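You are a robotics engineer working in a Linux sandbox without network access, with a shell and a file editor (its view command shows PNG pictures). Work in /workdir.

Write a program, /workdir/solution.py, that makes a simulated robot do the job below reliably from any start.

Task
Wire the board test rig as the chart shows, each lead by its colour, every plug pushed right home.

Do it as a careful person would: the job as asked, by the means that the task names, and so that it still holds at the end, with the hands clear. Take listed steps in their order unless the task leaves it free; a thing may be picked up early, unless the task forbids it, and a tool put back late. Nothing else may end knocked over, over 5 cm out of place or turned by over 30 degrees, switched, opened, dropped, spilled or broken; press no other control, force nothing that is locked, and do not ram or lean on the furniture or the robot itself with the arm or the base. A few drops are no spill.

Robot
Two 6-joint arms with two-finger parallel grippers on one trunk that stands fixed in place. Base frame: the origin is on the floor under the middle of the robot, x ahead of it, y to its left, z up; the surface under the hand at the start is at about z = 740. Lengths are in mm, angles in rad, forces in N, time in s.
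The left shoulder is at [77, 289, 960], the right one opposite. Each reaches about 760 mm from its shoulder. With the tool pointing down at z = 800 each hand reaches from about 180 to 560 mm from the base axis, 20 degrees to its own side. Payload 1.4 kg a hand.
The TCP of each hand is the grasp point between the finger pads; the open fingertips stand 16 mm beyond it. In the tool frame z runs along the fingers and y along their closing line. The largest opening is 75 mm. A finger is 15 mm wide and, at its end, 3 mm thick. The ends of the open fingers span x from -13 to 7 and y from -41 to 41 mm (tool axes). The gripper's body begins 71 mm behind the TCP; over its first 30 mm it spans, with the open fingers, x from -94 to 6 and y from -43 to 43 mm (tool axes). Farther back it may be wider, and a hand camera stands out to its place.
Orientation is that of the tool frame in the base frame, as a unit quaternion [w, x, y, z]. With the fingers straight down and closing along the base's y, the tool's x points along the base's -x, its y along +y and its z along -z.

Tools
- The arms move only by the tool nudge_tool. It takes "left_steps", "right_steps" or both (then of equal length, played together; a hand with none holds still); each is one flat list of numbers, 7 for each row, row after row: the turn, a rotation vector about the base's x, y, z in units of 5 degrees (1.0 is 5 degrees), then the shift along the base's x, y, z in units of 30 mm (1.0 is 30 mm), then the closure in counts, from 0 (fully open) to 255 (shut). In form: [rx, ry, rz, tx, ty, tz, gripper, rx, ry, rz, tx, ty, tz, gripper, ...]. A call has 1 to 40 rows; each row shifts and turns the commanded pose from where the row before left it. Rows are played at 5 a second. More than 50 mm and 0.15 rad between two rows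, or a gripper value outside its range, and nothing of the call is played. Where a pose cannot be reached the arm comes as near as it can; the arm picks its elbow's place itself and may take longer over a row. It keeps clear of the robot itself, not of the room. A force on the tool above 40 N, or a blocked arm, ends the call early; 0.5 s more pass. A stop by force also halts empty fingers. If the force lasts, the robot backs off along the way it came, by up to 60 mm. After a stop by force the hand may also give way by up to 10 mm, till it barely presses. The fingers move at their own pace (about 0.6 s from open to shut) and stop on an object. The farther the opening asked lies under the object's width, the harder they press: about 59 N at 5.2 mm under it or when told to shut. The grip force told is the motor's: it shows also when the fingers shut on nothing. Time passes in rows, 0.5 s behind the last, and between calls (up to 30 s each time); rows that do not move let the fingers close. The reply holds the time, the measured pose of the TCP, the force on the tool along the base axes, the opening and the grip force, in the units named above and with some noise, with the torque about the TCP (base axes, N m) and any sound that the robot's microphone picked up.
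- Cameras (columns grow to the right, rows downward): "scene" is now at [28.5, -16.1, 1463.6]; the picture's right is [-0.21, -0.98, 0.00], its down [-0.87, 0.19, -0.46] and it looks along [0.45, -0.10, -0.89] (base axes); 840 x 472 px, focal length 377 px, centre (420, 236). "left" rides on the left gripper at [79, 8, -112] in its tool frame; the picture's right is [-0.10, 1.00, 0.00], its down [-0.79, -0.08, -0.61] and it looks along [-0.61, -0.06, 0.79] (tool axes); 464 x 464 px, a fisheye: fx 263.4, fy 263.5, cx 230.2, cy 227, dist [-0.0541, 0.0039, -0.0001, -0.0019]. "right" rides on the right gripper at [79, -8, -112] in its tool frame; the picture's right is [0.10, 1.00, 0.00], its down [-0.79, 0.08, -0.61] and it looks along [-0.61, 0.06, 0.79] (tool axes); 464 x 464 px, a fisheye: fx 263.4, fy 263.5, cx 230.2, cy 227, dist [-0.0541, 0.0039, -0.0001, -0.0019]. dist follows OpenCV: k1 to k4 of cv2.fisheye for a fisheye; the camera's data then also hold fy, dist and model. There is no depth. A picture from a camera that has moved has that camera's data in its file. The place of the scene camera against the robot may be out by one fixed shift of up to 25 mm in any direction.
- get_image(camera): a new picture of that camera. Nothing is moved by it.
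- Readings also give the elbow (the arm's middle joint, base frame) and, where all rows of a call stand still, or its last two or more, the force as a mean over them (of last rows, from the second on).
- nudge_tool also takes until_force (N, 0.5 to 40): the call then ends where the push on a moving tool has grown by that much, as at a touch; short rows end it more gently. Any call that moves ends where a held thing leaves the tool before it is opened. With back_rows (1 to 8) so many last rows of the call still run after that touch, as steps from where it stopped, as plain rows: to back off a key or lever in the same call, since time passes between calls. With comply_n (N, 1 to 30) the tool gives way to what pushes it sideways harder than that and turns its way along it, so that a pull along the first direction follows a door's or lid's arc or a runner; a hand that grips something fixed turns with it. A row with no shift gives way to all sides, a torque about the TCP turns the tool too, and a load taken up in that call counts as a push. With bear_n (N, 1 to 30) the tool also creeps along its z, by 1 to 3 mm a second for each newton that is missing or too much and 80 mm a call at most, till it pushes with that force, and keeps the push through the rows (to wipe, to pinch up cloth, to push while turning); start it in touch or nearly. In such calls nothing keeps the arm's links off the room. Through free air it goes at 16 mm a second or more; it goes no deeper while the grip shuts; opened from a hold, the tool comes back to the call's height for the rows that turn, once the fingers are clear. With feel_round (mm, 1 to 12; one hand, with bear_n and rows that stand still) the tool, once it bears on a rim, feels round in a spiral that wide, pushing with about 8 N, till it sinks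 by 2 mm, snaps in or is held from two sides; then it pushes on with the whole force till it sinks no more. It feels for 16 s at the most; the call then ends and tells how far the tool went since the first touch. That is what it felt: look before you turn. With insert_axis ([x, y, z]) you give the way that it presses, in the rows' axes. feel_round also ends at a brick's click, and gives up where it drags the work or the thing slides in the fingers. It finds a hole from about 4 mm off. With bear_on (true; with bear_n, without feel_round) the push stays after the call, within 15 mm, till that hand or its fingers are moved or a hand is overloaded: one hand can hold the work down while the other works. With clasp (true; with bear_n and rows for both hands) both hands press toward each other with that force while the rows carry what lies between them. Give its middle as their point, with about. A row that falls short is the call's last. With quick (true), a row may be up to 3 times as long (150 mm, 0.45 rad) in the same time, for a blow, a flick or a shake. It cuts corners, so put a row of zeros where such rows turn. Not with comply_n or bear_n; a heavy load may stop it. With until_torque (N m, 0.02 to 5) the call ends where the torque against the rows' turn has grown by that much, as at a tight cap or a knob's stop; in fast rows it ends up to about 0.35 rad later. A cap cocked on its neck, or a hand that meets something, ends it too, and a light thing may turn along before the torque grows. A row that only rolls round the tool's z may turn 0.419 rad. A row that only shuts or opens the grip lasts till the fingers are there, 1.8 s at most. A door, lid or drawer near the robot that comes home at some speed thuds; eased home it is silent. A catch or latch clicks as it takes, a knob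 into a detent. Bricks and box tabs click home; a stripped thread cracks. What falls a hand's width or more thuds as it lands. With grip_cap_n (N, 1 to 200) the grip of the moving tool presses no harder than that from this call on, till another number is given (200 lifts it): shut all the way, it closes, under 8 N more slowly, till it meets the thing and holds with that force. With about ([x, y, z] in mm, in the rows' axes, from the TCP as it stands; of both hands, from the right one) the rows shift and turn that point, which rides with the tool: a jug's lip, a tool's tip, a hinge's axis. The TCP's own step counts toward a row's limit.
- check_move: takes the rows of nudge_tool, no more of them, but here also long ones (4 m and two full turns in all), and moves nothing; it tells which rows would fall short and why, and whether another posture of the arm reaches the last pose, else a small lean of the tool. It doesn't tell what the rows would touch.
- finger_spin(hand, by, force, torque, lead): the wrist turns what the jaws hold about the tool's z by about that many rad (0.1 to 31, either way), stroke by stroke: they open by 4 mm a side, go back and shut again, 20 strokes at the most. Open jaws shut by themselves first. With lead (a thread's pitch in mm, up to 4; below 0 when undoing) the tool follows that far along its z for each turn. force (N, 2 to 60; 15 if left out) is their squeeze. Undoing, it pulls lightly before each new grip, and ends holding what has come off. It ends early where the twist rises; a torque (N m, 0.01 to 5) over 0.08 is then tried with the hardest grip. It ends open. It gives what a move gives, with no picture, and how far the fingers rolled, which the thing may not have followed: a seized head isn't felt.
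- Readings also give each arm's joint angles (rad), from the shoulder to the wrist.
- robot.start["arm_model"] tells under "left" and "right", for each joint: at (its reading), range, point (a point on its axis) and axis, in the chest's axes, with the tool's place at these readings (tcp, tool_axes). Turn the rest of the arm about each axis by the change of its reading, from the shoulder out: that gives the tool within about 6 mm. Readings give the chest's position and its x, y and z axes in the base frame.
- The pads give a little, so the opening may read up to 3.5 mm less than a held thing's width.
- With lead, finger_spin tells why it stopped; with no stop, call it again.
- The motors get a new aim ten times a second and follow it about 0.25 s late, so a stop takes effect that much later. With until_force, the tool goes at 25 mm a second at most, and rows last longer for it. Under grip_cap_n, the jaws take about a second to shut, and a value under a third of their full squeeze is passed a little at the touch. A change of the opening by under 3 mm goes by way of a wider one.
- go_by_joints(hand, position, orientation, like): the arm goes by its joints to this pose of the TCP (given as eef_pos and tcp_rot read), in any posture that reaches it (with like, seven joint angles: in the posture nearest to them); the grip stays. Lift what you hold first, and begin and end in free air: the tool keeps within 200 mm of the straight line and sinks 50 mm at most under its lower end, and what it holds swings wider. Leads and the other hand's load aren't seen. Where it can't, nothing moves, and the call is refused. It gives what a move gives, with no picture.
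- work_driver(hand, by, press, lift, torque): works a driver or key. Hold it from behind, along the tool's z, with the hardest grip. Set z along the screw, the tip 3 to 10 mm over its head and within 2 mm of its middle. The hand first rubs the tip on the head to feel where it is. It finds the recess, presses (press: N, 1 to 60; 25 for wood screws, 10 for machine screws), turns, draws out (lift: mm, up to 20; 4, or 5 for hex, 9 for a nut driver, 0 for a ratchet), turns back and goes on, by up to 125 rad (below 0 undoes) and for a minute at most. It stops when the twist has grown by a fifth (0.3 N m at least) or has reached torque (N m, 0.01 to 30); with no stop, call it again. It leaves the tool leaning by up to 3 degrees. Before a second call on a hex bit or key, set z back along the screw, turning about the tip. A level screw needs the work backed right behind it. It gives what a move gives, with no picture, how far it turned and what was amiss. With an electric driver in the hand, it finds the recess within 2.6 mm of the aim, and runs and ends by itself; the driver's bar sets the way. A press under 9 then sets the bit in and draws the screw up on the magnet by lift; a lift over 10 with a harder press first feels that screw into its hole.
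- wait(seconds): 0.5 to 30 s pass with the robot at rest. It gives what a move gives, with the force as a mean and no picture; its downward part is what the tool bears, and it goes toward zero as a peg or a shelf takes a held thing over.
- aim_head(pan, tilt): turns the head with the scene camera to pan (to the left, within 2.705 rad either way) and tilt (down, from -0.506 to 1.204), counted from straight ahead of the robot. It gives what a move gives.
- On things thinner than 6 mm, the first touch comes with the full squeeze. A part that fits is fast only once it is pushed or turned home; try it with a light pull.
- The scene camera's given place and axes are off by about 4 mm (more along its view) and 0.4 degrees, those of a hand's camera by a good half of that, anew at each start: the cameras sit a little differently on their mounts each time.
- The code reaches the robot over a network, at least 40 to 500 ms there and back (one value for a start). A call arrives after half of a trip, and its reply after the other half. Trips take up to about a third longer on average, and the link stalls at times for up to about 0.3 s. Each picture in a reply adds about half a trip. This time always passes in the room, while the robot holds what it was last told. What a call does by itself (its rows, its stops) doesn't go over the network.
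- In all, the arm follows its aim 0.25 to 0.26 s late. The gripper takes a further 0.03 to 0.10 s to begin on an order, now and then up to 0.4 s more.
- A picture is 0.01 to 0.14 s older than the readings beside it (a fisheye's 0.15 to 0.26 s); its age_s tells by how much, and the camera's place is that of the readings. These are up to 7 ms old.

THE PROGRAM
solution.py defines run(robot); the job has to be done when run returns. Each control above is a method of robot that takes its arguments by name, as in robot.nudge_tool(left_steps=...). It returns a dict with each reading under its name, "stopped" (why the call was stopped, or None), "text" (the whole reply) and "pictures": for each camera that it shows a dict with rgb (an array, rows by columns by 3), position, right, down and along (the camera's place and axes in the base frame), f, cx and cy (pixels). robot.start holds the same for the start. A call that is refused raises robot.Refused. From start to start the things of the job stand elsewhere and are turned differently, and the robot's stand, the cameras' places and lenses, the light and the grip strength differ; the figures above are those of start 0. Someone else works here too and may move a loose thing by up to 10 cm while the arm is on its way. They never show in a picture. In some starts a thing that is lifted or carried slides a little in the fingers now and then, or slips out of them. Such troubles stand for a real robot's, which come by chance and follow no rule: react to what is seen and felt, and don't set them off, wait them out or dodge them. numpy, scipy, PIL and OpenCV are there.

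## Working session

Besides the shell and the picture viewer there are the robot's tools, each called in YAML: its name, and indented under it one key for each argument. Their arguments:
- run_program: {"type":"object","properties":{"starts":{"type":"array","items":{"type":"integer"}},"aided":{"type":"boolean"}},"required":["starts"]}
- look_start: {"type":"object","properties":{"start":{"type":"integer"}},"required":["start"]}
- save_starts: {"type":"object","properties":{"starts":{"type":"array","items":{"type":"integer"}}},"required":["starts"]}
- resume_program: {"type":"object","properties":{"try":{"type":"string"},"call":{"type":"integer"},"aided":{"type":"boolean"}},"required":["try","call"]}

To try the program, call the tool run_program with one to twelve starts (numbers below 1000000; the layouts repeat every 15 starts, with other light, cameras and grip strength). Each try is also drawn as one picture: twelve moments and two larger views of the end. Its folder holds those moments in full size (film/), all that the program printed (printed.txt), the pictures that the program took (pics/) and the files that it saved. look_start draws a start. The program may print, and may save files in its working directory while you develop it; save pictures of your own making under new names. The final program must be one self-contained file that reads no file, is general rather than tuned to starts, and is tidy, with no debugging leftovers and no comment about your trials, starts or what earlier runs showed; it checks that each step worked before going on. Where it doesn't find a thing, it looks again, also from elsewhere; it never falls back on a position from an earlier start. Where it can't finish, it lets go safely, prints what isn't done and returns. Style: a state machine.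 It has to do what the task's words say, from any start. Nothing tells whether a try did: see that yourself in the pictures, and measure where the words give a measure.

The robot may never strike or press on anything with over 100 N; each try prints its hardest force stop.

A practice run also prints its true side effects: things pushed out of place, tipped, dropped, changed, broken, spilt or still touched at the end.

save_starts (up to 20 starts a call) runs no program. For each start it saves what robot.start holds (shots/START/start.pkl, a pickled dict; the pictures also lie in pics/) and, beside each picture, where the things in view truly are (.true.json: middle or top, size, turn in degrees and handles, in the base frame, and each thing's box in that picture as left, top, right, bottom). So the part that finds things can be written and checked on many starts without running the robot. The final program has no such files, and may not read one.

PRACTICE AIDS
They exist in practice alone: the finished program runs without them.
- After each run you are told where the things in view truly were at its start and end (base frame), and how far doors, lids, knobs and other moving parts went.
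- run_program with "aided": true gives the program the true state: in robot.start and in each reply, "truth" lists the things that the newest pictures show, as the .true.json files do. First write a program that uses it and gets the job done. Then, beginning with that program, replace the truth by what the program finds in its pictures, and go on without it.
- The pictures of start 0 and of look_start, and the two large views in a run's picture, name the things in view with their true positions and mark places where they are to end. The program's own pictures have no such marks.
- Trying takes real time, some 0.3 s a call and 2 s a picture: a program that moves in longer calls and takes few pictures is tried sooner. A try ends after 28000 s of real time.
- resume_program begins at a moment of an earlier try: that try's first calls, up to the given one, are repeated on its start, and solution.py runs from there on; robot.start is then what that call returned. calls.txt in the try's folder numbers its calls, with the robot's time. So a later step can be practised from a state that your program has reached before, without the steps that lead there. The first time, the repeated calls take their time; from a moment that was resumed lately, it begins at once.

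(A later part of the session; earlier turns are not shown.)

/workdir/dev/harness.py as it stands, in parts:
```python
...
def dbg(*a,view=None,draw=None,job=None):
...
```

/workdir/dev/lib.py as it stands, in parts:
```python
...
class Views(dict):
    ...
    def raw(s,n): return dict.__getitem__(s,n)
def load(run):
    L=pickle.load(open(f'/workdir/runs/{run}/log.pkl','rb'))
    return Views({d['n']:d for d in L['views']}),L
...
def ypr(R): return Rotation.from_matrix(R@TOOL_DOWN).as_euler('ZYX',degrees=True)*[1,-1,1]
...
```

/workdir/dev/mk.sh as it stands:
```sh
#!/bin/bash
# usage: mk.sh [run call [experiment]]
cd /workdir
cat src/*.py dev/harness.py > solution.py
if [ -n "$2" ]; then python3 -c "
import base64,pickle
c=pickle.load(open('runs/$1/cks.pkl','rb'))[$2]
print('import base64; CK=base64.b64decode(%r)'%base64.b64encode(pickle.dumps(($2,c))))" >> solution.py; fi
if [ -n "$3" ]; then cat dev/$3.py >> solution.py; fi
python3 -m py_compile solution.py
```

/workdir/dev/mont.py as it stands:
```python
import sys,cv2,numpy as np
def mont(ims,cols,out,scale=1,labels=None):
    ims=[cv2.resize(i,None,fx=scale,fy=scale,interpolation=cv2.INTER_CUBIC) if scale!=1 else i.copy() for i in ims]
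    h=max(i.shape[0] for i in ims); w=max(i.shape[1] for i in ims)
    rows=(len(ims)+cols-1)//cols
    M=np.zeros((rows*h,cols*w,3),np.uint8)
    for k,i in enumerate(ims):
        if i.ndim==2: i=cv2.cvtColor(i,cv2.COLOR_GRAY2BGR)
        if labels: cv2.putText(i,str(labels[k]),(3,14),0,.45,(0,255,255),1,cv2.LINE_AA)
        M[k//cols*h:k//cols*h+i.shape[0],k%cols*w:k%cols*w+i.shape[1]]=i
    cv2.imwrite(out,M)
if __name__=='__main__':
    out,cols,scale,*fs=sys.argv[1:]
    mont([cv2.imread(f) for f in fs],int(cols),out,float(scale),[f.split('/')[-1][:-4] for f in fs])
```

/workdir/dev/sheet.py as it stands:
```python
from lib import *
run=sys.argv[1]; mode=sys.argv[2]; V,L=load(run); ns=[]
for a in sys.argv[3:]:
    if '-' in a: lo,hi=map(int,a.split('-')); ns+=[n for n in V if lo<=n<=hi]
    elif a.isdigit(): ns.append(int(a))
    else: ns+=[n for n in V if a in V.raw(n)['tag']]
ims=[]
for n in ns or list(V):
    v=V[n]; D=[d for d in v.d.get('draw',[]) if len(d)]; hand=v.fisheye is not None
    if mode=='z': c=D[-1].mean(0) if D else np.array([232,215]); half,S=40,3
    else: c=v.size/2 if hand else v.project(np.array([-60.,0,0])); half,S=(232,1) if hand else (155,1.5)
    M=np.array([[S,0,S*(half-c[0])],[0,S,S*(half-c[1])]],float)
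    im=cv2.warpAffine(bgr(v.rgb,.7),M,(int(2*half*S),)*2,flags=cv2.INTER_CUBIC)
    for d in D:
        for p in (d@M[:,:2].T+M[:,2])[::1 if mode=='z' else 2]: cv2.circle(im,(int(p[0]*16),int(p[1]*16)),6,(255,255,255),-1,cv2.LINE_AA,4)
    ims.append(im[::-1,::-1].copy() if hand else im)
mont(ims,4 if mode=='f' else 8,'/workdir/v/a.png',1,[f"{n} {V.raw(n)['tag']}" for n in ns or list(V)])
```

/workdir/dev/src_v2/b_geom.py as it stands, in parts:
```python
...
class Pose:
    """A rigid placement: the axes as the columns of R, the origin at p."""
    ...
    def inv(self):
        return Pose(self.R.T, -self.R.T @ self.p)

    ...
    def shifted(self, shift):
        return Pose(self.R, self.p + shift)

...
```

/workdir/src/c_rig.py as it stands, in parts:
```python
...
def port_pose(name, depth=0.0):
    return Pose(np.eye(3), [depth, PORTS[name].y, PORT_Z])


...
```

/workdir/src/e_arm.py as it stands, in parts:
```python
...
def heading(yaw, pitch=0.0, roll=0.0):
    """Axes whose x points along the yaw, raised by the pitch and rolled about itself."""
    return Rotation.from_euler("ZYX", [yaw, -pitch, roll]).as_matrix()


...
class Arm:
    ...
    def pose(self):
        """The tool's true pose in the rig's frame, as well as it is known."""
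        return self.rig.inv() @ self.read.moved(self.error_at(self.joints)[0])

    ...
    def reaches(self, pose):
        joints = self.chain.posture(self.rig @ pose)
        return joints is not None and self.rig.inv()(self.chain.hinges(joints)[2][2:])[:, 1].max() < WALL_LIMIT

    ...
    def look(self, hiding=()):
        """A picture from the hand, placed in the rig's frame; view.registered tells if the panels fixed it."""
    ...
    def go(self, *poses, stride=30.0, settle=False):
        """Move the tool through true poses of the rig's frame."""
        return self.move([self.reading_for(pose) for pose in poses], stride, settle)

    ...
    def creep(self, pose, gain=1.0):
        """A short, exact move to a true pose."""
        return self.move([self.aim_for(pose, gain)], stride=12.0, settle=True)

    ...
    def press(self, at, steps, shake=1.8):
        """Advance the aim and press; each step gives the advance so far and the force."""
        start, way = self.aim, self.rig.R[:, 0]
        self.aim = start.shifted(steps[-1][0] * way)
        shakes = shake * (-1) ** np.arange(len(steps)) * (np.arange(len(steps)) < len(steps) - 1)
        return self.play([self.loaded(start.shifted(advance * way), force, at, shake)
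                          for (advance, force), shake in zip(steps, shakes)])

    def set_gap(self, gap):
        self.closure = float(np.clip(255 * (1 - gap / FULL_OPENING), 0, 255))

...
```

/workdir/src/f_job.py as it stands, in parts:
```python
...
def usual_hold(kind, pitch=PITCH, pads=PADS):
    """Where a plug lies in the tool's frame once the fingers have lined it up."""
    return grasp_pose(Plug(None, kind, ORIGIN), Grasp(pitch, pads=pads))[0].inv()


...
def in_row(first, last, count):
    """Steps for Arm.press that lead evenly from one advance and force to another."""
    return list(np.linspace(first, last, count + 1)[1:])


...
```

```bash
cd /workdir/dev; python3 sheet.py 021_start7 f 64 70 74 89 96 100 118 126; python3 - <<'E'
from lib import *
V,L=load('021_start7')
rig=Pose(heading(np.radians(45)),[465.3,334,740])
for n in (58,64,66,70,74,89,92,96,100,115,118,122,126):
    if n not in V: continue
    d=V.raw(n); t=[x for x in d['truth'] if x['name']=='red plug']; t=max(t,key=lambda x:x['centre'][1])
    r=[c for c in L['calls'] if c[0]==n-1][0][3]
    print(n,rig.inv()(t['centre']).round(1),t['yaw'],t['tilt'],'tool',d['tool'][1].round(1),ypr(d['tool'][0]).round(1),'F',(np.array(r['left_wrist_force'])@rig.R).round(1),r['left_wrist_torque'])
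E
```

```text
58 [-37.  239.2  27. ] -45.0 89 tool [-45.2 231.4  35.7] [-25.9  26.3  47.6] F [-0.6 -0.1  2.9] [-0.01, 0.03, 0.04]
64 [-20.7 242.7  30. ] -44.0 90 tool [-28.8 234.9  38.5] [-26.7  27.4  48.8] F [-5.4  1.9 -1.1] [-0.06, 0.05, 0.05]
66 [-19.3 242.7  30. ] -45.0 90 tool [-27.8 234.8  38.7] [-26.8  26.8  49.2] F [-16.9   4.2   2.2] [-0.21, -0.66, -0.55]
70 [-19.3 242.7  30. ] -45.0 89 tool [-28.  234.8  38.9] [-26.9  26.7  49.3] F [-25.3   6.2   3.3] [-0.28, -1.22, -1.28]
74 [-20.  246.3  33. ] -58.0 83 tool [-37.4 225.7  84. ] [-26.5  26.   53.5] F [ 0.3  1.3 -0.9] [0.02, -0.03, -0.03]
89 [-20.  246.3  33. ] -58.0 83 tool [-30.5 231.5  40.5] [-26.5  26.8  47.9] F [-6.  -1.8  6.3] [-0.12, -0.62, -0.63]
92 [-18.6 243.5  29. ] -44.0 93 tool [-28.4 233.4  39.4] [-25.9  26.6  49.2] F [-15.3   5.4   2. ] [-0.05, -0.91, -1.01]
96 [-19.3 244.2  29. ] -46.0 91 tool [-28.4 233.8  40.2] [-26.5  25.5  48.8] F [-28.    7.1   3.5] [-0.15, -1.24, -1.53]
100 [-20.  246.3  32. ] -56.0 85 tool [-40.4 224.   84.5] [-26.1  24.9  52.1] F [ 1.1  1.2 -1.8] [-0.03, 0.01, -0.02]
115 [-20.  246.3  32. ] -56.0 85 tool [-31.9 234.2  41.6] [-26.4  26.   48.7] F [-6.4 -0.1  5.9] [-0.06, -0.61, -0.54]
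118 [-17.2 243.5  30. ] -47.0 90 tool [-28.4 234.1  40.5] [-26.   25.9  49.1] F [-14.5   3.7  -0.5] [-0.1, -0.59, -0.68]
122 [-17.2 243.5  30. ] -47.0 90 tool [-28.1 234.1  40.5] [-26.3  25.9  49. ] F [-27.9   9.1   2. ] [-0.25, -1.29, -1.59]
126 [-17.2 243.5  31. ] -49.0 87 tool [-38.6 224.   85. ] [-25.6  25.2  52.4] F [ 0.5  0.6 -1.8] [-0.05, 0.0, -0.02]
```

View /workdir/v/a.png

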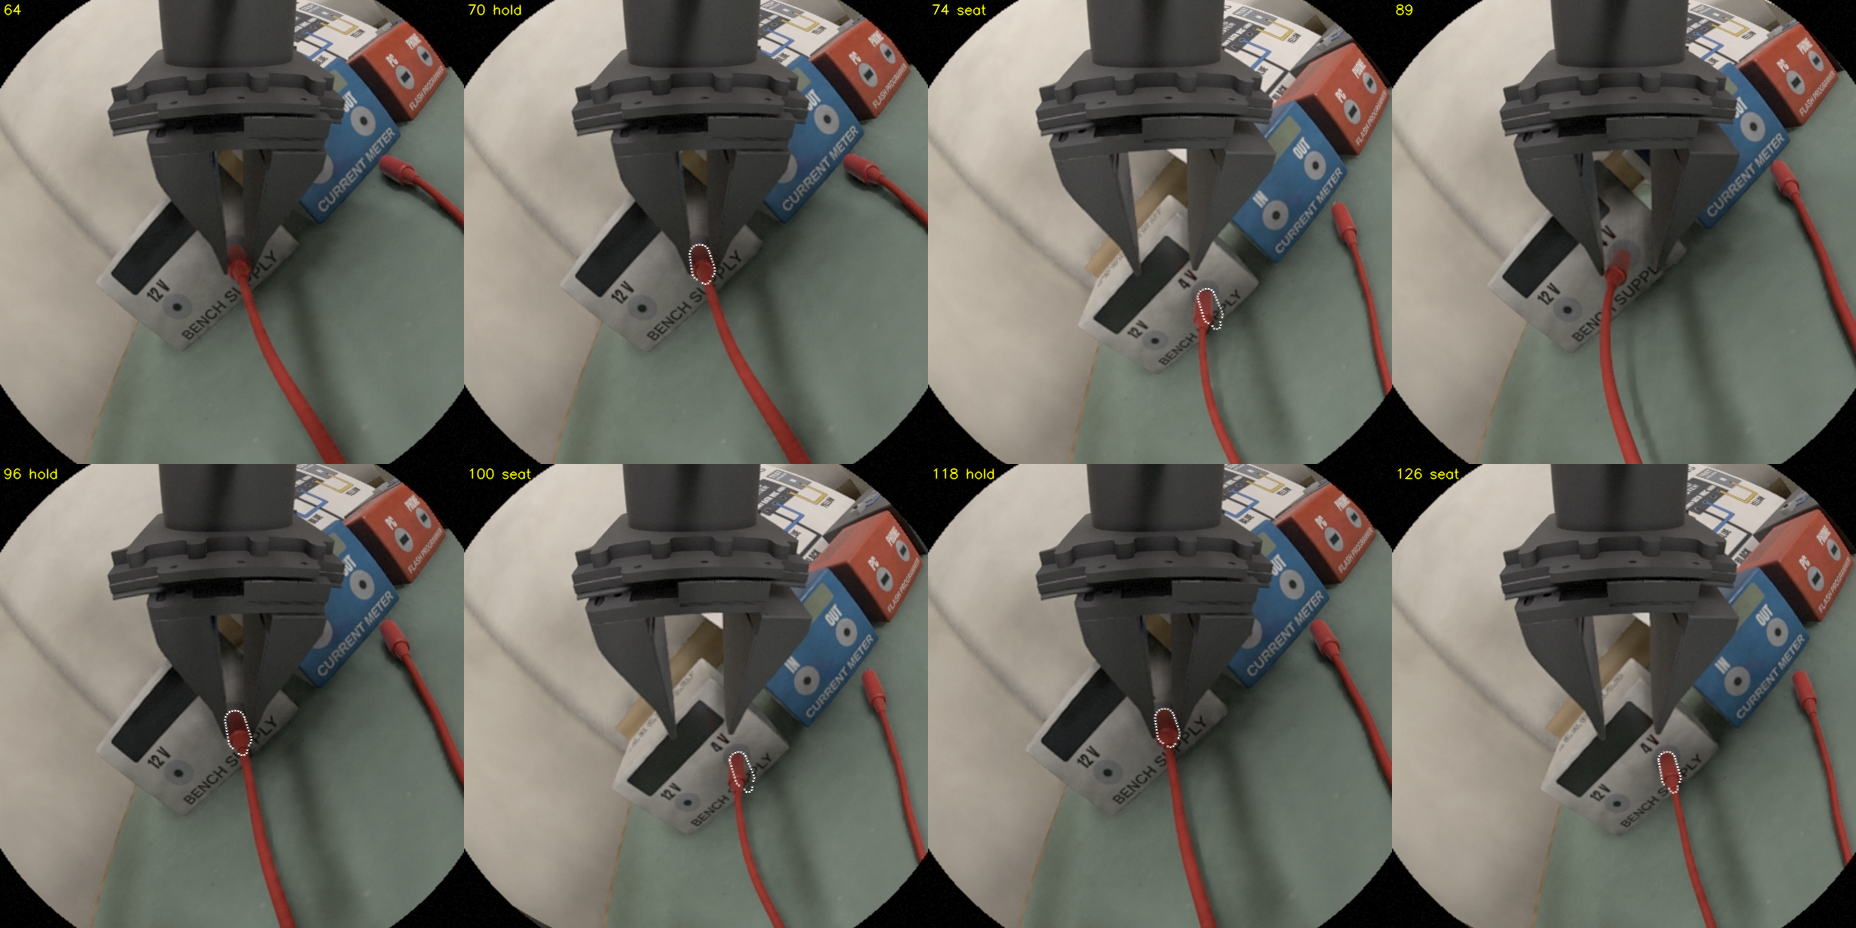

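```bash
cd /workdir; grep -m3 "state s" runs/021_start9/dbg.txt; cat > dev/x5.py <<'E'
def experiment(self):
    arm=self.arm
    arm.set_gap(10.5)
    for port,pitch,roll in [('supply 4 V',p,r) for p in (36,43) for r in (0,20,30,36,42,52,60)]+[('supply 4 V',28,0),('supply 4 V',28,30),('supply 4 V',36,-30),('supply 4 V',36,-42),('meter IN',36,-30),('meter IN',36,-42)]:
        home=Pose(heading(0,0,np.radians(roll)),port_pose(port).p)@usual_hold('barrel',np.radians(pitch)).inv()
        if not arm.reaches(home): dbg(port,pitch,roll,'no'); continue
        arm.go(home.shifted([-40,0,25]),home.shifted(-14*X),stride=20)
        self.look(); arm.creep(home.shifted(-12*X))
        f0=np.array(self.robot.calls[-1][3]['left_wrist_force']); t0=np.array(self.robot.calls[-1][3]['left_wrist_torque'])
        arm.press(np.zeros(3),in_row((0,0),(32,0),22)+[(32,0)]*2)
        r=self.robot.calls[-1][3]
        self.look()
        F=(np.array(r['left_wrist_force'])-f0); T=(np.array(r['left_wrist_torque'])-t0)*1000
        dbg(port,pitch,roll,'beyond',(arm.pose.p-home.p).round(1),'F',F.round(1),'lever y,z',np.round([-T[2]/F[0],T[1]/F[0]]),'pose',np.r_[ypr(arm.pose.R),arm.pose.p].round(1).tolist())
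        arm.go(home.shifted(-30*X),stride=20)
E
dev/mk.sh 021_start9 14 x5
```

```text
   3     4 state survey
   9     7 state sight
  14     9 state straddle
```

resume_program:
  try: "021_start9"
  call: 14

```text
start 9: the program ran to its end; ended at 235 s after 120 calls; force stops 5, the hardest at 40 N; side effects: none; picture: runs/022_start9/film.png
truly, at the start (base frame, mm): red lead middle [388.0, 78.0, 743.0]; red plug middle [449.0, 142.0, 746.0], turned -53.0 degrees; red plug middle [483.0, 97.0, 746.0], turned -53.0 degrees; black lead middle [288.0, 22.0, 743.0]; black plug middle [381.0, 32.0, 746.0], turned -101.0 degrees; black plug middle [371.0, -23.0, 746.0], turned -100.0 degrees; blue lead middle [363.0, -129.0, 742.0]; blue plug middle [439.0, -75.0, 744.0], turned -72.0 degrees; blue plug middle [455.0, -128.0, 744.0], turned -72.0 degrees; yellow lead middle [310.0, -269.0, 743.0]; yellow plug middle [402.0, -242.0, 745.0], turned -91.0 degrees; yellow plug middle [401.0, -298.0, 745.0], turned -91.0 degrees; orange back cover middle [416.0, -550.0, 768.0], turned -90.0 degrees; rugged phone middle [435.0, -550.0, 759.0], turned -90.0 degrees
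truly, at the end (base frame, mm): red lead middle [388.0, 78.0, 743.0]; red plug middle [449.0, 142.0, 746.0], turned -53.0 degrees; red plug middle [483.0, 97.0, 746.0], turned -53.0 degrees; black lead middle [288.0, 22.0, 743.0]; black plug middle [381.0, 32.0, 746.0], turned -101.0 degrees; black plug middle [371.0, -23.0, 746.0], turned -100.0 degrees; blue lead middle [363.0, -129.0, 742.0]; blue plug middle [439.0, -75.0, 744.0], turned -72.0 degrees; blue plug middle [455.0, -128.0, 744.0], turned -72.0 degrees; yellow lead middle [310.0, -269.0, 743.0]; yellow plug middle [402.0, -242.0, 745.0], turned -91.0 degrees; yellow plug middle [401.0, -298.0, 745.0], turned -91.0 degrees; orange back cover middle [416.0, -550.0, 768.0], turned -90.0 degrees; rugged phone middle [435.0, -550.0, 759.0], turned -90.0 degrees; burnt port board middle [365.0, -690.0, 756.0], turned -90.0 degrees; wiring chart middle [812.0, -88.0, 873.0], turned -91.0 degrees
```

```bash
cd /workdir; cut -c12-170 runs/022_start9/dbg.txt
```

```text
supply 4 V 36 0 beyond [ 1.4  0.7 -0.4] F [-10.4   0.2   6.9] lever y,z [12. 42.] pose [-0.9, 31.9, 1.0, -23.6, 243.7, 41.1]
supply 4 V 36 20 beyond [1.3 3.3 3.6] F [-9.3 -0.8  6.9] lever y,z [-28.  51.] pose [-15.3, 29.4, 25.8, -23.7, 242.3, 44.4]
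supply 4 V 36 30 beyond [1.8 3.6 2.1] F [-11.5  -0.1   6.7] lever y,z [-23.  60.] pose [-20.8, 26.6, 37.2, -23.2, 240.8, 42.2]
supply 4 V 36 36 beyond [-0.3  3.1  5.7] F [-12.5  -0.4   7.1] lever y,z [-55.  57.] pose [-25.0, 22.8, 43.6, -25.3, 239.3, 45.0]
supply 4 V 36 42 beyond [-4.9  4.6  8.6] F [-13.7   1.1   7.7] lever y,z [-74.  50.] pose [-28.2, 18.8, 50.2, -29.9, 239.9, 47.2]
supply 4 V 36 52 beyond [-2.3 -1.5 27.3] F [-14.5   3.7   8.4] lever y,z [-50.   2.] pose [-33.4, 13.0, 63.5, -27.3, 232.4, 64.4]
STOPPED left stopped in row 4 (left hand): the force on the tool passed its limit at 40 N (the readings are from after the 
STOPPED left stopped in row 24 (left hand): the force on the tool passed its limit at 40 N (the readings are from after the
supply 4 V 36 60 beyond [-26.2   8.1  28.8] F [ 7.5 -1.7 -3.5] lever y,z [-99.  60.] pose [-34.9, 3.2, 72.4, -51.2, 241.1, 64.6]
supply 4 V 43 0 beyond [ 7.9 -0.2 -5.4] F [-5.8 -0.6  2.2] lever y,z [ 3. 50.] pose [-0.5, 40.2, 0.5, -17.1, 242.8, 35.5]
supply 4 V 43 20 beyond [ 8.1  0.4 -0.3] F [-13.5   2.2   7.6] lever y,z [-5. 39.] pose [-18.9, 36.7, 27.9, -16.9, 239.7, 40.0]
supply 4 V 43 30 beyond [ 8.  -0.6 -1.3] F [-12.8   3.    7.1] lever y,z [-30.  31.] pose [-26.4, 32.5, 39.9, -17.0, 236.9, 38.1]
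supply 4 V 43 36 beyond [7.2 1.5 0.3] F [-9.9  1.2  5.1] lever y,z [-60.  58.] pose [-29.9, 30.1, 46.0, -17.8, 238.1, 39.1]
supply 4 V 43 42 beyond [5.8 1.7 4.2] F [-11.7   0.8   7.6] lever y,z [-72.  54.] pose [-33.1, 27.0, 52.6, -19.2, 237.4, 42.3]
supply 4 V 43 52 beyond [-10.    3.4  11.6] F [-28.9   8.7  16. ] lever y,z [-88.  41.] pose [-37.5, 18.1, 64.3, -35.0, 237.8, 48.4]
supply 4 V 43 60 beyond [-11.    3.3  10.7] F [-23.9   2.5   9.8] lever y,z [-101.   45.] pose [-39.2, 13.9, 72.3, -36.0, 236.8, 46.2]
supply 4 V 28 0 beyond [-5.8  0.3  1.5] F [-13.7   2.6   9.1] lever y,z [ 1. 53.] pose [-1.0, 22.9, 1.1, -30.8, 243.3, 43.5]
supply 4 V 28 30 beyond [-9.7  4.2  4.7] F [-12.    1.5   7.6] lever y,z [-49.  48.] pose [-17.4, 15.9, 34.7, -34.7, 241.2, 45.1]
supply 4 V 36 -30 beyond [-4.3 -0.1  3.8] F [-16.4   2.8  12.6] lever y,z [57. 76.] pose [20.0, 25.0, -34.9, -29.3, 248.7, 43.8]
STOPPED left stopped in row 4 (left hand): the force on the tool passed its limit at 40 N (the readings are from after the 
STOPPED left stopped in row 15 (left hand): the force on the tool passed its limit at 40 N (the readings are from after the
supply 4 V 36 -42 beyond [-19.9  -0.5   4.8] F [ 0.6  0.2 -3. ] lever y,z [350. 383.] pose [24.7, 21.0, -47.9, -44.9, 250.3, 43.3]
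meter IN 36 -30 beyond [-6.1  2.3  1.3] F [-12.8   3.6  13.6] lever y,z [ 91. 105.] pose [19.1, 24.9, -33.4, -31.1, 176.1, 41.3]
STOPPED left stopped in row 13 (left hand): the force on the tool passed its limit at 40 N (the readings are from after the
meter IN 36 -42 beyond [-19.    0.8   3.6] F [ 5.2 -0.3 -2.6] lever y,z [110. 113.] pose [24.0, 22.0, -47.1, -44.0, 176.5, 42.2]
cpu 2.50
```

```bash
cd /workdir; wc -l src/*.py; cat dev/mk.sh; cat src/a_head.py src/b_geom.py
```

```text
   19 src/a_head.py
  201 src/b_geom.py
  192 src/c_rig.py
  183 src/d_plugs.py
  280 src/e_arm.py
  615 src/f_job.py
 1490 total
#!/bin/bash
# usage: mk.sh [run call [experiment]]
cd /workdir
cat src/*.py dev/harness.py > solution.py
if [ -n "$2" ]; then python3 -c "
import base64,pickle
c=pickle.load(open('runs/$1/cks.pkl','rb'))[$2]
print('import base64; CK=base64.b64decode(%r)'%base64.b64encode(pickle.dumps(($2,c))))" >> solution.py; fi
if [ -n "$3" ]; then cat dev/$3.py >> solution.py; fi
python3 -m py_compile solution.py
"""Wire the board test rig as its chart shows.

Everything is planned in the rig's frame: x into the front panels, y to the left along them,
z up from the bench, origin under the PHONE port.  Lengths are in mm, angles in rad.
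The arms' readings are some degrees off, so each hand picture is registered to the panels,
and that gives the hand's true pose.
"""
from collections import Counter, namedtuple

import cv2
import numpy as np
from scipy import ndimage
from scipy.linalg import block_diag
from scipy.spatial.transform import Rotation

BENCH_Z = 740.0
HANDS = ("left", "right")
X, Y, Z = np.eye(3)


# ---------------------------------------------------------------- poses and cameras

def turn(rotvec):
    return Rotation.from_rotvec(rotvec).as_matrix()


def unit(v):
    return v / (np.linalg.norm(v, axis=-1, keepdims=True) + 1e-12)


def variances(*spreads):
    return np.diag(np.square(spreads))


def wrap(angle):
    return (angle + np.pi) % (2 * np.pi) - np.pi


class Pose:
    """A rigid placement: the axes as the columns of R, the origin at p."""

    def __init__(self, R, p):
        self.R, self.p = np.asarray(R, float), np.asarray(p, float)

    def __matmul__(self, other):
        return Pose(self.R @ other.R, self.R @ other.p + self.p)

    def __call__(self, points):
        return np.asarray(points, float) @ self.R.T + self.p

    def inv(self):
        return Pose(self.R.T, -self.R.T @ self.p)

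    def moved(self, step):
        """Turned about its own origin by step[:3] and shifted by step[3:6], in the outer axes."""
        return Pose(turn(step[:3]) @ self.R, self.p + step[3:6])

    def shifted(self, shift):
        return Pose(self.R, self.p + shift)

    def step_to(self, other):
        return np.r_[Rotation.from_matrix(other.R @ self.R.T).as_rotvec(), other.p - self.p]


ORIGIN = Pose(np.eye(3), np.zeros(3))


class View:
    """A picture with its lens and its camera's pose."""

    def __init__(self, picture):
        self.rgb = np.asarray(picture["rgb"])[..., :3].astype(np.float32)
        self.smooth = cv2.GaussianBlur(self.rgb, (0, 0), 0.7)
        self.focal = np.array([picture["f"], picture.get("fy", picture["f"])])
        self.centre = np.array([picture["cx"], picture["cy"]])
        self.fisheye = picture.get("dist") if picture.get("model") == "fisheye" else None
        axes = np.array([picture[k] for k in ("right", "down", "along")]).T
        self.told = Pose(Rotation.from_matrix(axes).as_matrix(), picture["position"])
        self.pose = self.told
        self.size = np.array(self.rgb.shape[1::-1])
        self.hidden = np.zeros(self.rgb.shape[:2], bool)

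    def bend(self, angle):
        k, a = self.fisheye, np.minimum(angle * angle, 1.7)
        return 1 + a * (k[0] + a * (k[1] + a * (k[2] + a * k[3])))

    def project(self, points, pose=None):
        pose = pose or self.pose
        q = (np.asarray(points, float) - pose.p) @ pose.R
        if self.fisheye is None:
            return self.centre + self.focal * q[..., :2] / np.maximum(q[..., 2:], 1e-3)
        r = np.hypot(q[..., 0], q[..., 1]) + 1e-9
        angle = np.arctan2(r, q[..., 2])
        return self.centre + self.focal * q[..., :2] * (angle * self.bend(angle) / r)[..., None]

    def rays(self, pixels):
        flat = (np.asarray(pixels, float) - self.centre) / self.focal
        r = np.linalg.norm(flat, axis=-1, keepdims=True) + 1e-9
        angle = np.arctan(r) if self.fisheye is None else r
        for _ in range(0 if self.fisheye is None else 6):
            angle = r / self.bend(angle)
        return np.concatenate([flat * np.sin(angle) / r, np.cos(angle)], -1) @ self.pose.R.T

    def on_level(self, pixels, height):
        """Where the pixels' rays meet a level plane."""
        rays = self.rays(pixels)
        return self.pose.p + rays * (height - self.pose.p[2]) / np.minimum(rays[..., 2:], -1e-3)

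    def sample(self, image, pixels, mode=cv2.INTER_LINEAR):
        pixels = np.clip(pixels, -1e4, 1e4).astype(np.float32)
        if pixels.ndim == 2:
            return self.sample(image, pixels[:, None], mode)[:, 0]
        return cv2.remap(image, pixels[..., 0], pixels[..., 1], mode, borderMode=cv2.BORDER_REPLICATE)

    def sees(self, pixels):
        inside = ((pixels > 3) & (pixels < self.size - 4)).all(-1)
        at = np.clip(pixels, 0, self.size - 1).astype(int)
        return inside & ~self.hidden[at[..., 1], at[..., 0]]

    def cover(self, parts, margin, pose=None):
        """The pixels that the convex parts cover, widened by the margin."""
        pose = pose or self.pose
        mask = np.zeros(self.rgb.shape[:2], np.uint8)
        for part in parts:
            part = np.asarray(part, float)
            part = part[(part - pose.p) @ pose.R[:, 2] > 5]
            if len(part) > 2:
                outline = np.clip(self.project(part, pose), -5000, 5000).round().astype(np.int32)
                cv2.fillConvexPoly(mask, cv2.convexHull(outline), 1)
        return cv2.dilate(mask, disc(margin)) > 0


def disc(radius):
    return cv2.getStructuringElement(cv2.MORPH_ELLIPSE, (2 * radius + 1, 2 * radius + 1))


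def tones(rgb):
    """Brightness, redness and blueness on a log scale, so that shade changes only the first."""
    log = np.log(np.asarray(rgb, np.float32) + 15)
    return np.stack([0.6 * log.mean(-1), log[..., 0] - log[..., 1], log[..., 2] - log[..., 1]], -1)


def search_best(score, spread, rounds=8, tries=120):
    """Cross-entropy search for the step, of about the given spread, that scores highest."""
    rng = np.random.default_rng(0)
    spread = np.asarray(spread, float)
    mean, width = np.zeros(len(spread)), np.ones(len(spread))
    for _ in range(rounds):
        steps = mean + width * rng.standard_normal((tries, len(spread)))
        scores = np.array([score(s * spread) for s in steps]) - 0.004 * (steps ** 2).sum(1)
        best = steps[np.argsort(-scores)[:tries // 10]]
        mean, width = best.mean(0), 0.7 * best.std(0) + 0.3 * width
    return mean * spread


def find_edges(view, image, pixels, normals, steps, reach):
    """Along each normal, the offset and strength of the sharpest change of the image in the sense of the step."""
    along = np.arange(-reach - 1, reach + 1.01, 0.5)
    lines = pixels[:, None] + along[:, None] * normals[:, None]
    aside = (normals[:, ::-1] * [-1, 1])[:, None]
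    profile = sum(view.sample(image, lines + k * aside, cv2.INTER_CUBIC) for k in (-1, 0, 1)) / 3
    change = np.atleast_3d(profile[:, 2:] - profile[:, :-2])
    match = np.einsum("nsc,nc->ns", change, unit(steps))
    row, k = np.arange(len(pixels)), match[:, 1:-1].argmax(1) + 1
    before, peak, after = match[row, k - 1], match[row, k], match[row, k + 1]
    found = (peak >= np.maximum(before, after)) & (peak > 0.6 * np.linalg.norm(change[row, k], axis=1))
    return along[1:-1][k] + 0.25 * (before - after) / np.minimum(before - 2 * peak + after, -1e-6), peak * found


def outline(view, parts, pose, spacing=1.5):
    """Points on the outline of convex parts, in the parts' own frame, and the outward normals in the picture."""
    hulls = []
    for part in parts:
        pixels = view.project(pose(part)).astype(np.float32)
        order = cv2.convexHull(pixels, returnPoints=False)[:, 0]
        hulls.append((part[order], pixels[order]))
    points, normals = [], []
    for corners, pixels in hulls:
        corners, sides = np.vstack([corners, corners[:1]]), np.roll(pixels, -1, 0) - pixels
        ends = np.r_[0, np.cumsum(np.linalg.norm(sides, axis=1))]
        for at in np.arange(spacing / 2, ends[-1], spacing):
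            k = np.searchsorted(ends, at, "right") - 1
            share = (at - ends[k]) / (ends[k + 1] - ends[k])
            pixel = [float(v) for v in pixels[k] + share * sides[k]]
            if all(cv2.pointPolygonTest(other, pixel, True) < -1.5 for _, other in hulls if other is not pixels):
                points.append(corners[k] + share * (corners[k + 1] - corners[k]))
                normals.append(unit(sides[k])[::-1] * [1, -1])
    return np.array(points).reshape(-1, 3), np.array(normals).reshape(-1, 2)


Fit = namedtuple("Fit", "pose covariance share")


def fit_outline(view, image, parts, guess, covariance, wanted, start=None, reaches=(4, 3, 2, 2)):
    """The pose at which the parts' outline lies where the image falls off.  The covariance is that of the guess,
    in its own axes, and wanted picks the points of the outline that count."""
    prior = np.linalg.inv(block_diag(covariance, 0.6 ** 2))
    total = np.r_[ORIGIN.step_to(guess.inv() @ (start or guess)), 0]
    for reach in reaches:
        pose = guess @ ORIGIN.moved(total)
        points, normals = outline(view, parts, pose)
        pixels = view.project(pose(points))
        keep = view.sees(pixels) & wanted(points)
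        if keep.sum() < 12:
            return Fit(pose, covariance, 0.0)
        points, normals, pixels = points[keep], normals[keep], pixels[keep]
        offsets, strength = find_edges(view, image, pixels, normals, -np.ones((len(points), 1)), reach)
        slopes = [((view.project((guess @ ORIGIN.moved(total[:6] + 1e-4 * e))(points)) - pixels) * normals).sum(1) / 1e-4
                  for e in np.eye(6)]
        slopes = np.stack(slopes + [np.ones(len(points))], 1)  # the last unknown: blur widens or thins the outline
        found, sigma = strength > 2, 0.2 + 0.05 * reach + 1.5 / np.maximum(strength, 1)
        step, total[6] = np.zeros(7), 0
        for k in range(10):
            misfit = (slopes @ step - offsets) / sigma
            weights = found / (sigma * (1 + (misfit / max(1.7, 1.5 * reach * 0.75 ** k)) ** 2)) ** 2 / 3
            information = slopes.T @ (weights[:, None] * slopes) + prior
            step = np.linalg.solve(information, slopes.T @ (weights * offsets) - prior @ total)
        total += step
    share = np.mean(found & (np.abs(slopes @ step - offsets) < 0.8))
    return Fit(guess @ ORIGIN.moved(total), np.linalg.inv(information)[:6, :6], share)
```

```bash
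cd /workdir; cat src/e_arm.py
```

```text
# ---------------------------------------------------------------- the arms

REAL_JOINTS = [0, 1, 3, 4, 5, 6]
TOOL_DOWN = np.diag([-1.0, 1.0, -1.0])
FULL_OPENING = 75.0
WALL_LIMIT = 400.0  # the bench stands in a corner: elbow and wrist stay to the right of this y
STIFFNESS = np.array([80e3, 80e3, 80e3, 10e3, 10e3, 10e3])  # of the joints, N mm/rad
PLAY = np.array([0.003, 0.007, -0.007, 0.005, 0.005, 0.006])  # how far friction lets each joint trail its aim
DYING_SHAKE = (3, -2.7, 2.4, -2.1, 1.8, -1.5, 1.2, -0.9, 0.6, 0)  # leaves each joint in the middle of its play
Sighting = namedtuple("Sighting", "joints jacobian travel error covariance")


def heading(yaw, pitch=0.0, roll=0.0):
    """Axes whose x points along the yaw, raised by the pitch and rolled about itself."""
    return Rotation.from_euler("ZYX", [yaw, -pitch, roll]).as_matrix()


def yaw_of(pose):
    return np.arctan2(pose.R[1, 0], pose.R[0, 0])


def fingertips(gap):
    """The last 25 mm of both fingers, in the tool's frame."""
    finger = np.array([(-4.4, 0, 16), (6.5, 0, 16), (-4.4, 2.6, 16), (6.5, 2.6, 16),
                       (-25.7, 0, -9), (6.5, 0, -9), (-25.7, 2.6, -9), (6.5, 6.6, -9)]) + gap / 2 * Y
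    return [finger, finger * [1, -1, 1]]


def gripper_parts(gap):
    """Convex parts, in the tool's frame, that hide what the gripper hides from its camera."""
    finger = np.array([(6.5, 0, -8), (6.5, 7, -8), (-26, 0, -8), (-70, 0, -55),
                       (10, 22, -55), (10, 22, -64), (10, 0, -64), (-40, 22, -70)]) + gap / 2 * Y
    body = [(10, y, z) for y in (-37, 0, 37) for z in (-61, -90)]
    wrist = [(10, y, z) for y in (-20, 20) for z in (-80, -135)]
    return [*fingertips(gap), finger, finger * [1, -1, 1], np.array(body), np.array(wrist)]


def gripper_skin(gap):
    """Points on the fingers, the gripper's body and its camera that may touch something."""
    back = np.linspace(0, 70, 24)
    front = np.stack([-4.4 - 0.94 * back, gap / 2 + 2.6 + 0.15 * back, 16 - back], 1)
    rear = np.stack([6.5 + 0 * back, gap / 2 + 2.6 + 0.27 * back, 16 - back], 1)
    body = [(x, max(39, gap / 2 + 22), z) for x in range(-94, 7, 10) for z in (-66, -100)]
    camera = [(x, 30, z) for x in (40, 70, 100) for z in (-98, -135)]
    half = np.vstack([front, rear, front * [1, 0, 1] + gap / 2 * Y, rear * [1, 0, 1] + gap / 2 * Y, body, camera])
    return np.vstack([half, half * [1, -1, 1]])


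class Chain:
    """An arm's kinematics in the base frame; twists are turn first, then shift."""

    def __init__(self, model, chest):
        self.rest = np.array(model["at"])[REAL_JOINTS]
        self.limits = np.array(model["range"])[REAL_JOINTS]
        self.axes = unit(np.array(model["axis"])[REAL_JOINTS]) @ chest.R.T
        self.points = chest(np.array(model["point"])[REAL_JOINTS])
        self.tool = chest @ Pose(Rotation.from_matrix(np.array(model["tool_axes"]).T).as_matrix(), model["tcp"])

    def hinges(self, joints):
        """The tool's pose, and each joint's axis and a point on it."""
        frame, axes, points = ORIGIN, [], []
        for axis, point, R in zip(self.axes, self.points, turn(self.axes * (joints - self.rest)[:, None])):
            axes.append(frame.R @ axis)
            points.append(frame(point))
            frame = frame @ Pose(R, point - R @ point)
        return frame @ self.tool, np.array(axes), np.array(points)

    def forward(self, joints):
        """The tool's pose and its Jacobian."""
        pose, axes, points = self.hinges(joints)
        return pose, np.vstack([axes.T, np.cross(axes, pose.p - points).T])

    def inverse(self, pose, joints):
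        """The joints that come nearest to the pose, and by how many mm they miss it."""
        scale = np.array([150, 150, 150, 1, 1, 1])
        for _ in range(30):
            at, jacobian = self.forward(joints)
            miss, jacobian = at.step_to(pose) * scale, jacobian * scale[:, None]
            if np.abs(miss).max() < 0.002:
                break
            step = np.linalg.solve(jacobian.T @ jacobian + 50 * np.eye(6), jacobian.T @ miss)
            joints = np.clip(joints + step * min(1, 0.4 / np.abs(step).max()), *self.limits.T)
        return joints, np.linalg.norm(miss)

    def posture(self, pose):
        """The joints, elbow up, that put the tool at this pose with room to spare; None if there are none."""
        x, y, _ = pose.p - self.points[0]
        joints, miss = self.inverse(pose, np.array([-np.arctan2(y, x), 0.6, 1.8, 0.3, 1.57, 0]))
        room = np.minimum(joints - self.limits[:, 0], self.limits[:, 1] - joints)
        return joints if miss < 1 and room.min() > 0.1 and joints[2] > 0.5 else None


class Arm:
    """One arm: moves it, and learns from its camera how its true pose differs from its readings."""

    def __init__(self, robot, hand):
        self.robot, self.hand = robot, hand
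        start = robot.start
        self.chain = Chain(start["arm_model"][hand], Pose(np.array(start["chest axes"]).T, start["chest position"]))
        self.rig = None  # the rig's pose in the base frame
        self.sightings = []
        self.travel = 0.0
        self.read = None
        self.snapped = False
        self.note(start)
        self.command = self.aim = self.read  # the aim is the command without shake and push
        self.mount = self.read.inv() @ View(start["pictures"][hand]).told
        self.calibrated = False
        self.set_gap(self.gap)

    def note(self, reply):
        w, x, y, z = reply[self.hand + "_tcp_rot"]
        read = Pose(Rotation.from_quat([x, y, z, w]).as_matrix(), reply[self.hand + "_eef_pos"])
        self.travel += np.linalg.norm(read.p - (self.read or read).p)
        self.read = read
        self.joints = self.chain.inverse(read, np.array(reply[self.hand + "_joint angles"])[REAL_JOINTS])[0]
        self.gap = reply[self.hand + "_finger_gap"]
        self.listen(reply)

    def listen(self, reply):
        self.snapped |= "snap" in str(reply.get("heard"))

    @staticmethod
    def kinship(a, b):
        """Covariance between the pose errors at two sightings: joint offsets, a shift, sag, and backlash."""
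        offsets = np.radians([0.4, 1, 1, 2.5, 2.5, 2.5]) ** 2
        near = np.exp(-0.5 * np.sum((a.joints - b.joints) ** 2) / 0.5 ** 2)
        recent = np.exp(-abs(a.travel - b.travel) / 25)
        turn_part = 0.008 ** 2 + near * 0.008 ** 2 + recent * 0.004 ** 2
        shift_part = 10 ** 2 + near * 2 ** 2 + recent * 1.2 ** 2
        return (a.jacobian * offsets) @ b.jacobian.T + np.diag([turn_part] * 3 + [shift_part] * 3)

    def error_at(self, joints, ahead=0.0):
        """The expected step from the read to the true tool pose at these joints, and its spread."""
        here = Sighting(joints, self.chain.forward(joints)[1], self.travel + ahead, None, None)
        own = self.kinship(here, here)
        if not self.sightings:
            return np.zeros(6), np.sqrt(np.diag(own))
        cross = np.hstack([self.kinship(here, s) for s in self.sightings])
        gain = cross @ self.inverse_kinship
        return gain @ np.concatenate([s.error for s in self.sightings]), np.sqrt(np.diag(own - gain @ cross.T))

    def learn(self, true, covariance):
        sighting = Sighting(self.joints, self.chain.forward(self.joints)[1], self.travel,
                            self.read.step_to(self.rig @ true), covariance)
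        kept = [s for s in self.sightings if np.abs(s.joints - self.joints).max() > 0.05]
        self.sightings = kept[-24:] + [sighting]
        table = np.block([[self.kinship(a, b) + (a is b) * a.covariance for b in self.sightings]
                          for a in self.sightings])
        self.inverse_kinship = np.linalg.inv(table)

    @property
    def pose(self):
        """The tool's true pose in the rig's frame, as well as it is known."""
        return self.rig.inv() @ self.read.moved(self.error_at(self.joints)[0])

    def reading_for(self, pose):
        """What the arm would read with its tool truly at this pose of the rig's frame."""
        wanted = self.rig @ pose
        joints = self.chain.inverse(wanted, self.joints)[0]
        ahead = np.linalg.norm(self.pose.p - pose.p)
        joints = self.chain.inverse(wanted.moved(-self.error_at(joints, ahead)[0]), joints)[0]
        return wanted.moved(-self.error_at(joints, ahead)[0])

    def reaches(self, pose):
        joints = self.chain.posture(self.rig @ pose)
        return joints is not None and self.rig.inv()(self.chain.hinges(joints)[2][2:])[:, 1].max() < WALL_LIMIT

    def may_go(self, *poses):
        """Ask the robot whether the tool can go through these poses without the arm meeting the robot itself."""
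        goals = [self.command, *(self.reading_for(pose) for pose in poses)]
        steps = [value for before, goal in zip(goals, goals[1:]) for value in self.row(before.step_to(goal))]
        reply = self.robot.check_move(**{self.hand + "_steps": steps})
        if "every row is in reach" not in reply["text"]: dbg("NOGO", self.hand, poses[-1].p, reply["text"][:150])
        return "every row is in reach" in reply["text"]

    def picture(self):
        reply = self.robot.get_image(camera=self.hand)
        self.listen(reply)
        view = View(reply["pictures"][self.hand])
        rows, columns = np.indices(view.hidden.shape)
        view.hidden = view.rim = np.hypot(columns - view.centre[0], rows - view.centre[1]) > 248
        return view

    def calibrate(self):
        """Find the camera's place on the gripper from the open fingertips against the mat."""
        view = self.picture()
        view.pose = self.mount
        fit = fit_outline(view, view.smooth @ np.float32([0.3, -1, 0.3]), fingertips(self.gap), ORIGIN,
                          variances(0.002, 0.002, 0.002, 3, 3, 3), lambda points: points[:, 2] > 0,
                          reaches=(13, 9, 5, 3, 2, 2))
        dbg("calibrate", self.hand, fit.pose.p, fit.share, view=view, draw=(fingertips(self.gap), fit.pose))
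        if fit.share > 0.72:
            self.mount, self.calibrated, self.sightings = fit.pose.inv() @ self.mount, True, []
        return self.calibrated

    def look(self, hiding=()):
        """A picture from the hand, placed in the rig's frame; view.registered tells if the panels fixed it."""
        view = self.picture()
        view.gripper = view.cover(gripper_parts(self.gap), 3 if self.calibrated else 10, self.mount)
        view.pose = guess = self.pose @ self.mount
        view.hidden = view.rim | view.gripper | view.cover(hiding, 4)
        spread = 1.5 * self.error_at(self.joints)[1] + np.r_[[0.004] * 3, [1.0] * 3]
        covariance = register(view, guess, spread)
        view.registered = covariance is not None
        if view.registered:
            tool = view.pose @ self.mount.inv()
            lever = np.eye(6)
            lever[3:, :3] = np.cross(np.eye(3), tool.p - view.pose.p).T
            lever = np.kron(np.eye(2), self.rig.R) @ lever
            self.learn(tool, lever @ covariance @ lever.T + np.diag([0.0003] * 3 + [0.03] * 3) ** 2)
        view.hidden = view.rim | view.gripper
        view.pose = self.pose @ self.mount
        return view

    def row(self, step):
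        return [float(value) for value in (*np.degrees(step[:3]) / 5, *step[3:] / 30, self.closure)]

    def play(self, goals, stride=45.0):
        """Command these poses in turn, in rows of at most that stride.  Gives the reason if it was stopped."""
        rows, before = [], self.command
        for goal in goals:
            step = before.step_to(goal)
            count = int(max(np.linalg.norm(step[3:]) / stride, np.linalg.norm(step[:3]) / 0.13)) + 1
            rows += [self.row(step / count)] * count
            before = goal
        for first in range(0, len(rows), 40):
            reply = self.robot.nudge_tool(**{self.hand + "_steps": sum(rows[first:first + 40], [])})
            self.note(reply)
            trouble = reply["stopped"] or next((key for key in reply if "out of reach" in key), None)
            if trouble:
                dbg("STOPPED", self.hand, trouble[:110])
                self.command = self.aim = self.read
                return trouble
        self.command = before
        return None

    def move(self, aims, stride=30.0, settle=False):
        """Move through aims given as readings, and at the last one shake out the friction if asked."""
        self.aim = aims[-1]
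        shakes = [self.loaded(self.aim, shake=shake) for shake in DYING_SHAKE] if settle else []
        return self.play([*aims, *shakes], stride)

    def go(self, *poses, stride=30.0, settle=False):
        """Move the tool through true poses of the rig's frame."""
        return self.move([self.reading_for(pose) for pose in poses], stride, settle)

    def aim_for(self, pose, gain=1.0):
        """The present aim, changed by as much as the tool is off this true pose."""
        return self.aim.moved(gain * (self.rig @ self.pose).step_to(self.rig @ pose))

    def creep(self, pose, gain=1.0):
        """A short, exact move to a true pose."""
        return self.move([self.aim_for(pose, gain)], stride=12.0, settle=True)

    def loaded(self, aim, force=0.0, at=np.zeros(3), shake=0.0):
        """The command under which the soft joints stay at the aim while that point of the tool presses into the
        panels with that force."""
        joints = self.chain.inverse(aim, self.joints)[0]
        pose, jacobian = self.chain.forward(joints)
        push = force * self.rig.R[:, 0]
        torques = jacobian.T @ np.r_[np.cross(pose.R @ at, push), push]
        return self.chain.forward(joints + torques / STIFFNESS + shake * PLAY)[0]

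    def press(self, at, steps, shake=1.8):
        """Advance the aim and press; each step gives the advance so far and the force."""
        start, way = self.aim, self.rig.R[:, 0]
        self.aim = start.shifted(steps[-1][0] * way)
        shakes = shake * (-1) ** np.arange(len(steps)) * (np.arange(len(steps)) < len(steps) - 1)
        return self.play([self.loaded(start.shifted(advance * way), force, at, shake)
                          for (advance, force), shake in zip(steps, shakes)])

    def set_gap(self, gap):
        self.closure = float(np.clip(255 * (1 - gap / FULL_OPENING), 0, 255))

    def grip(self, gap):
        self.set_gap(gap)
        self.play([self.command])
```

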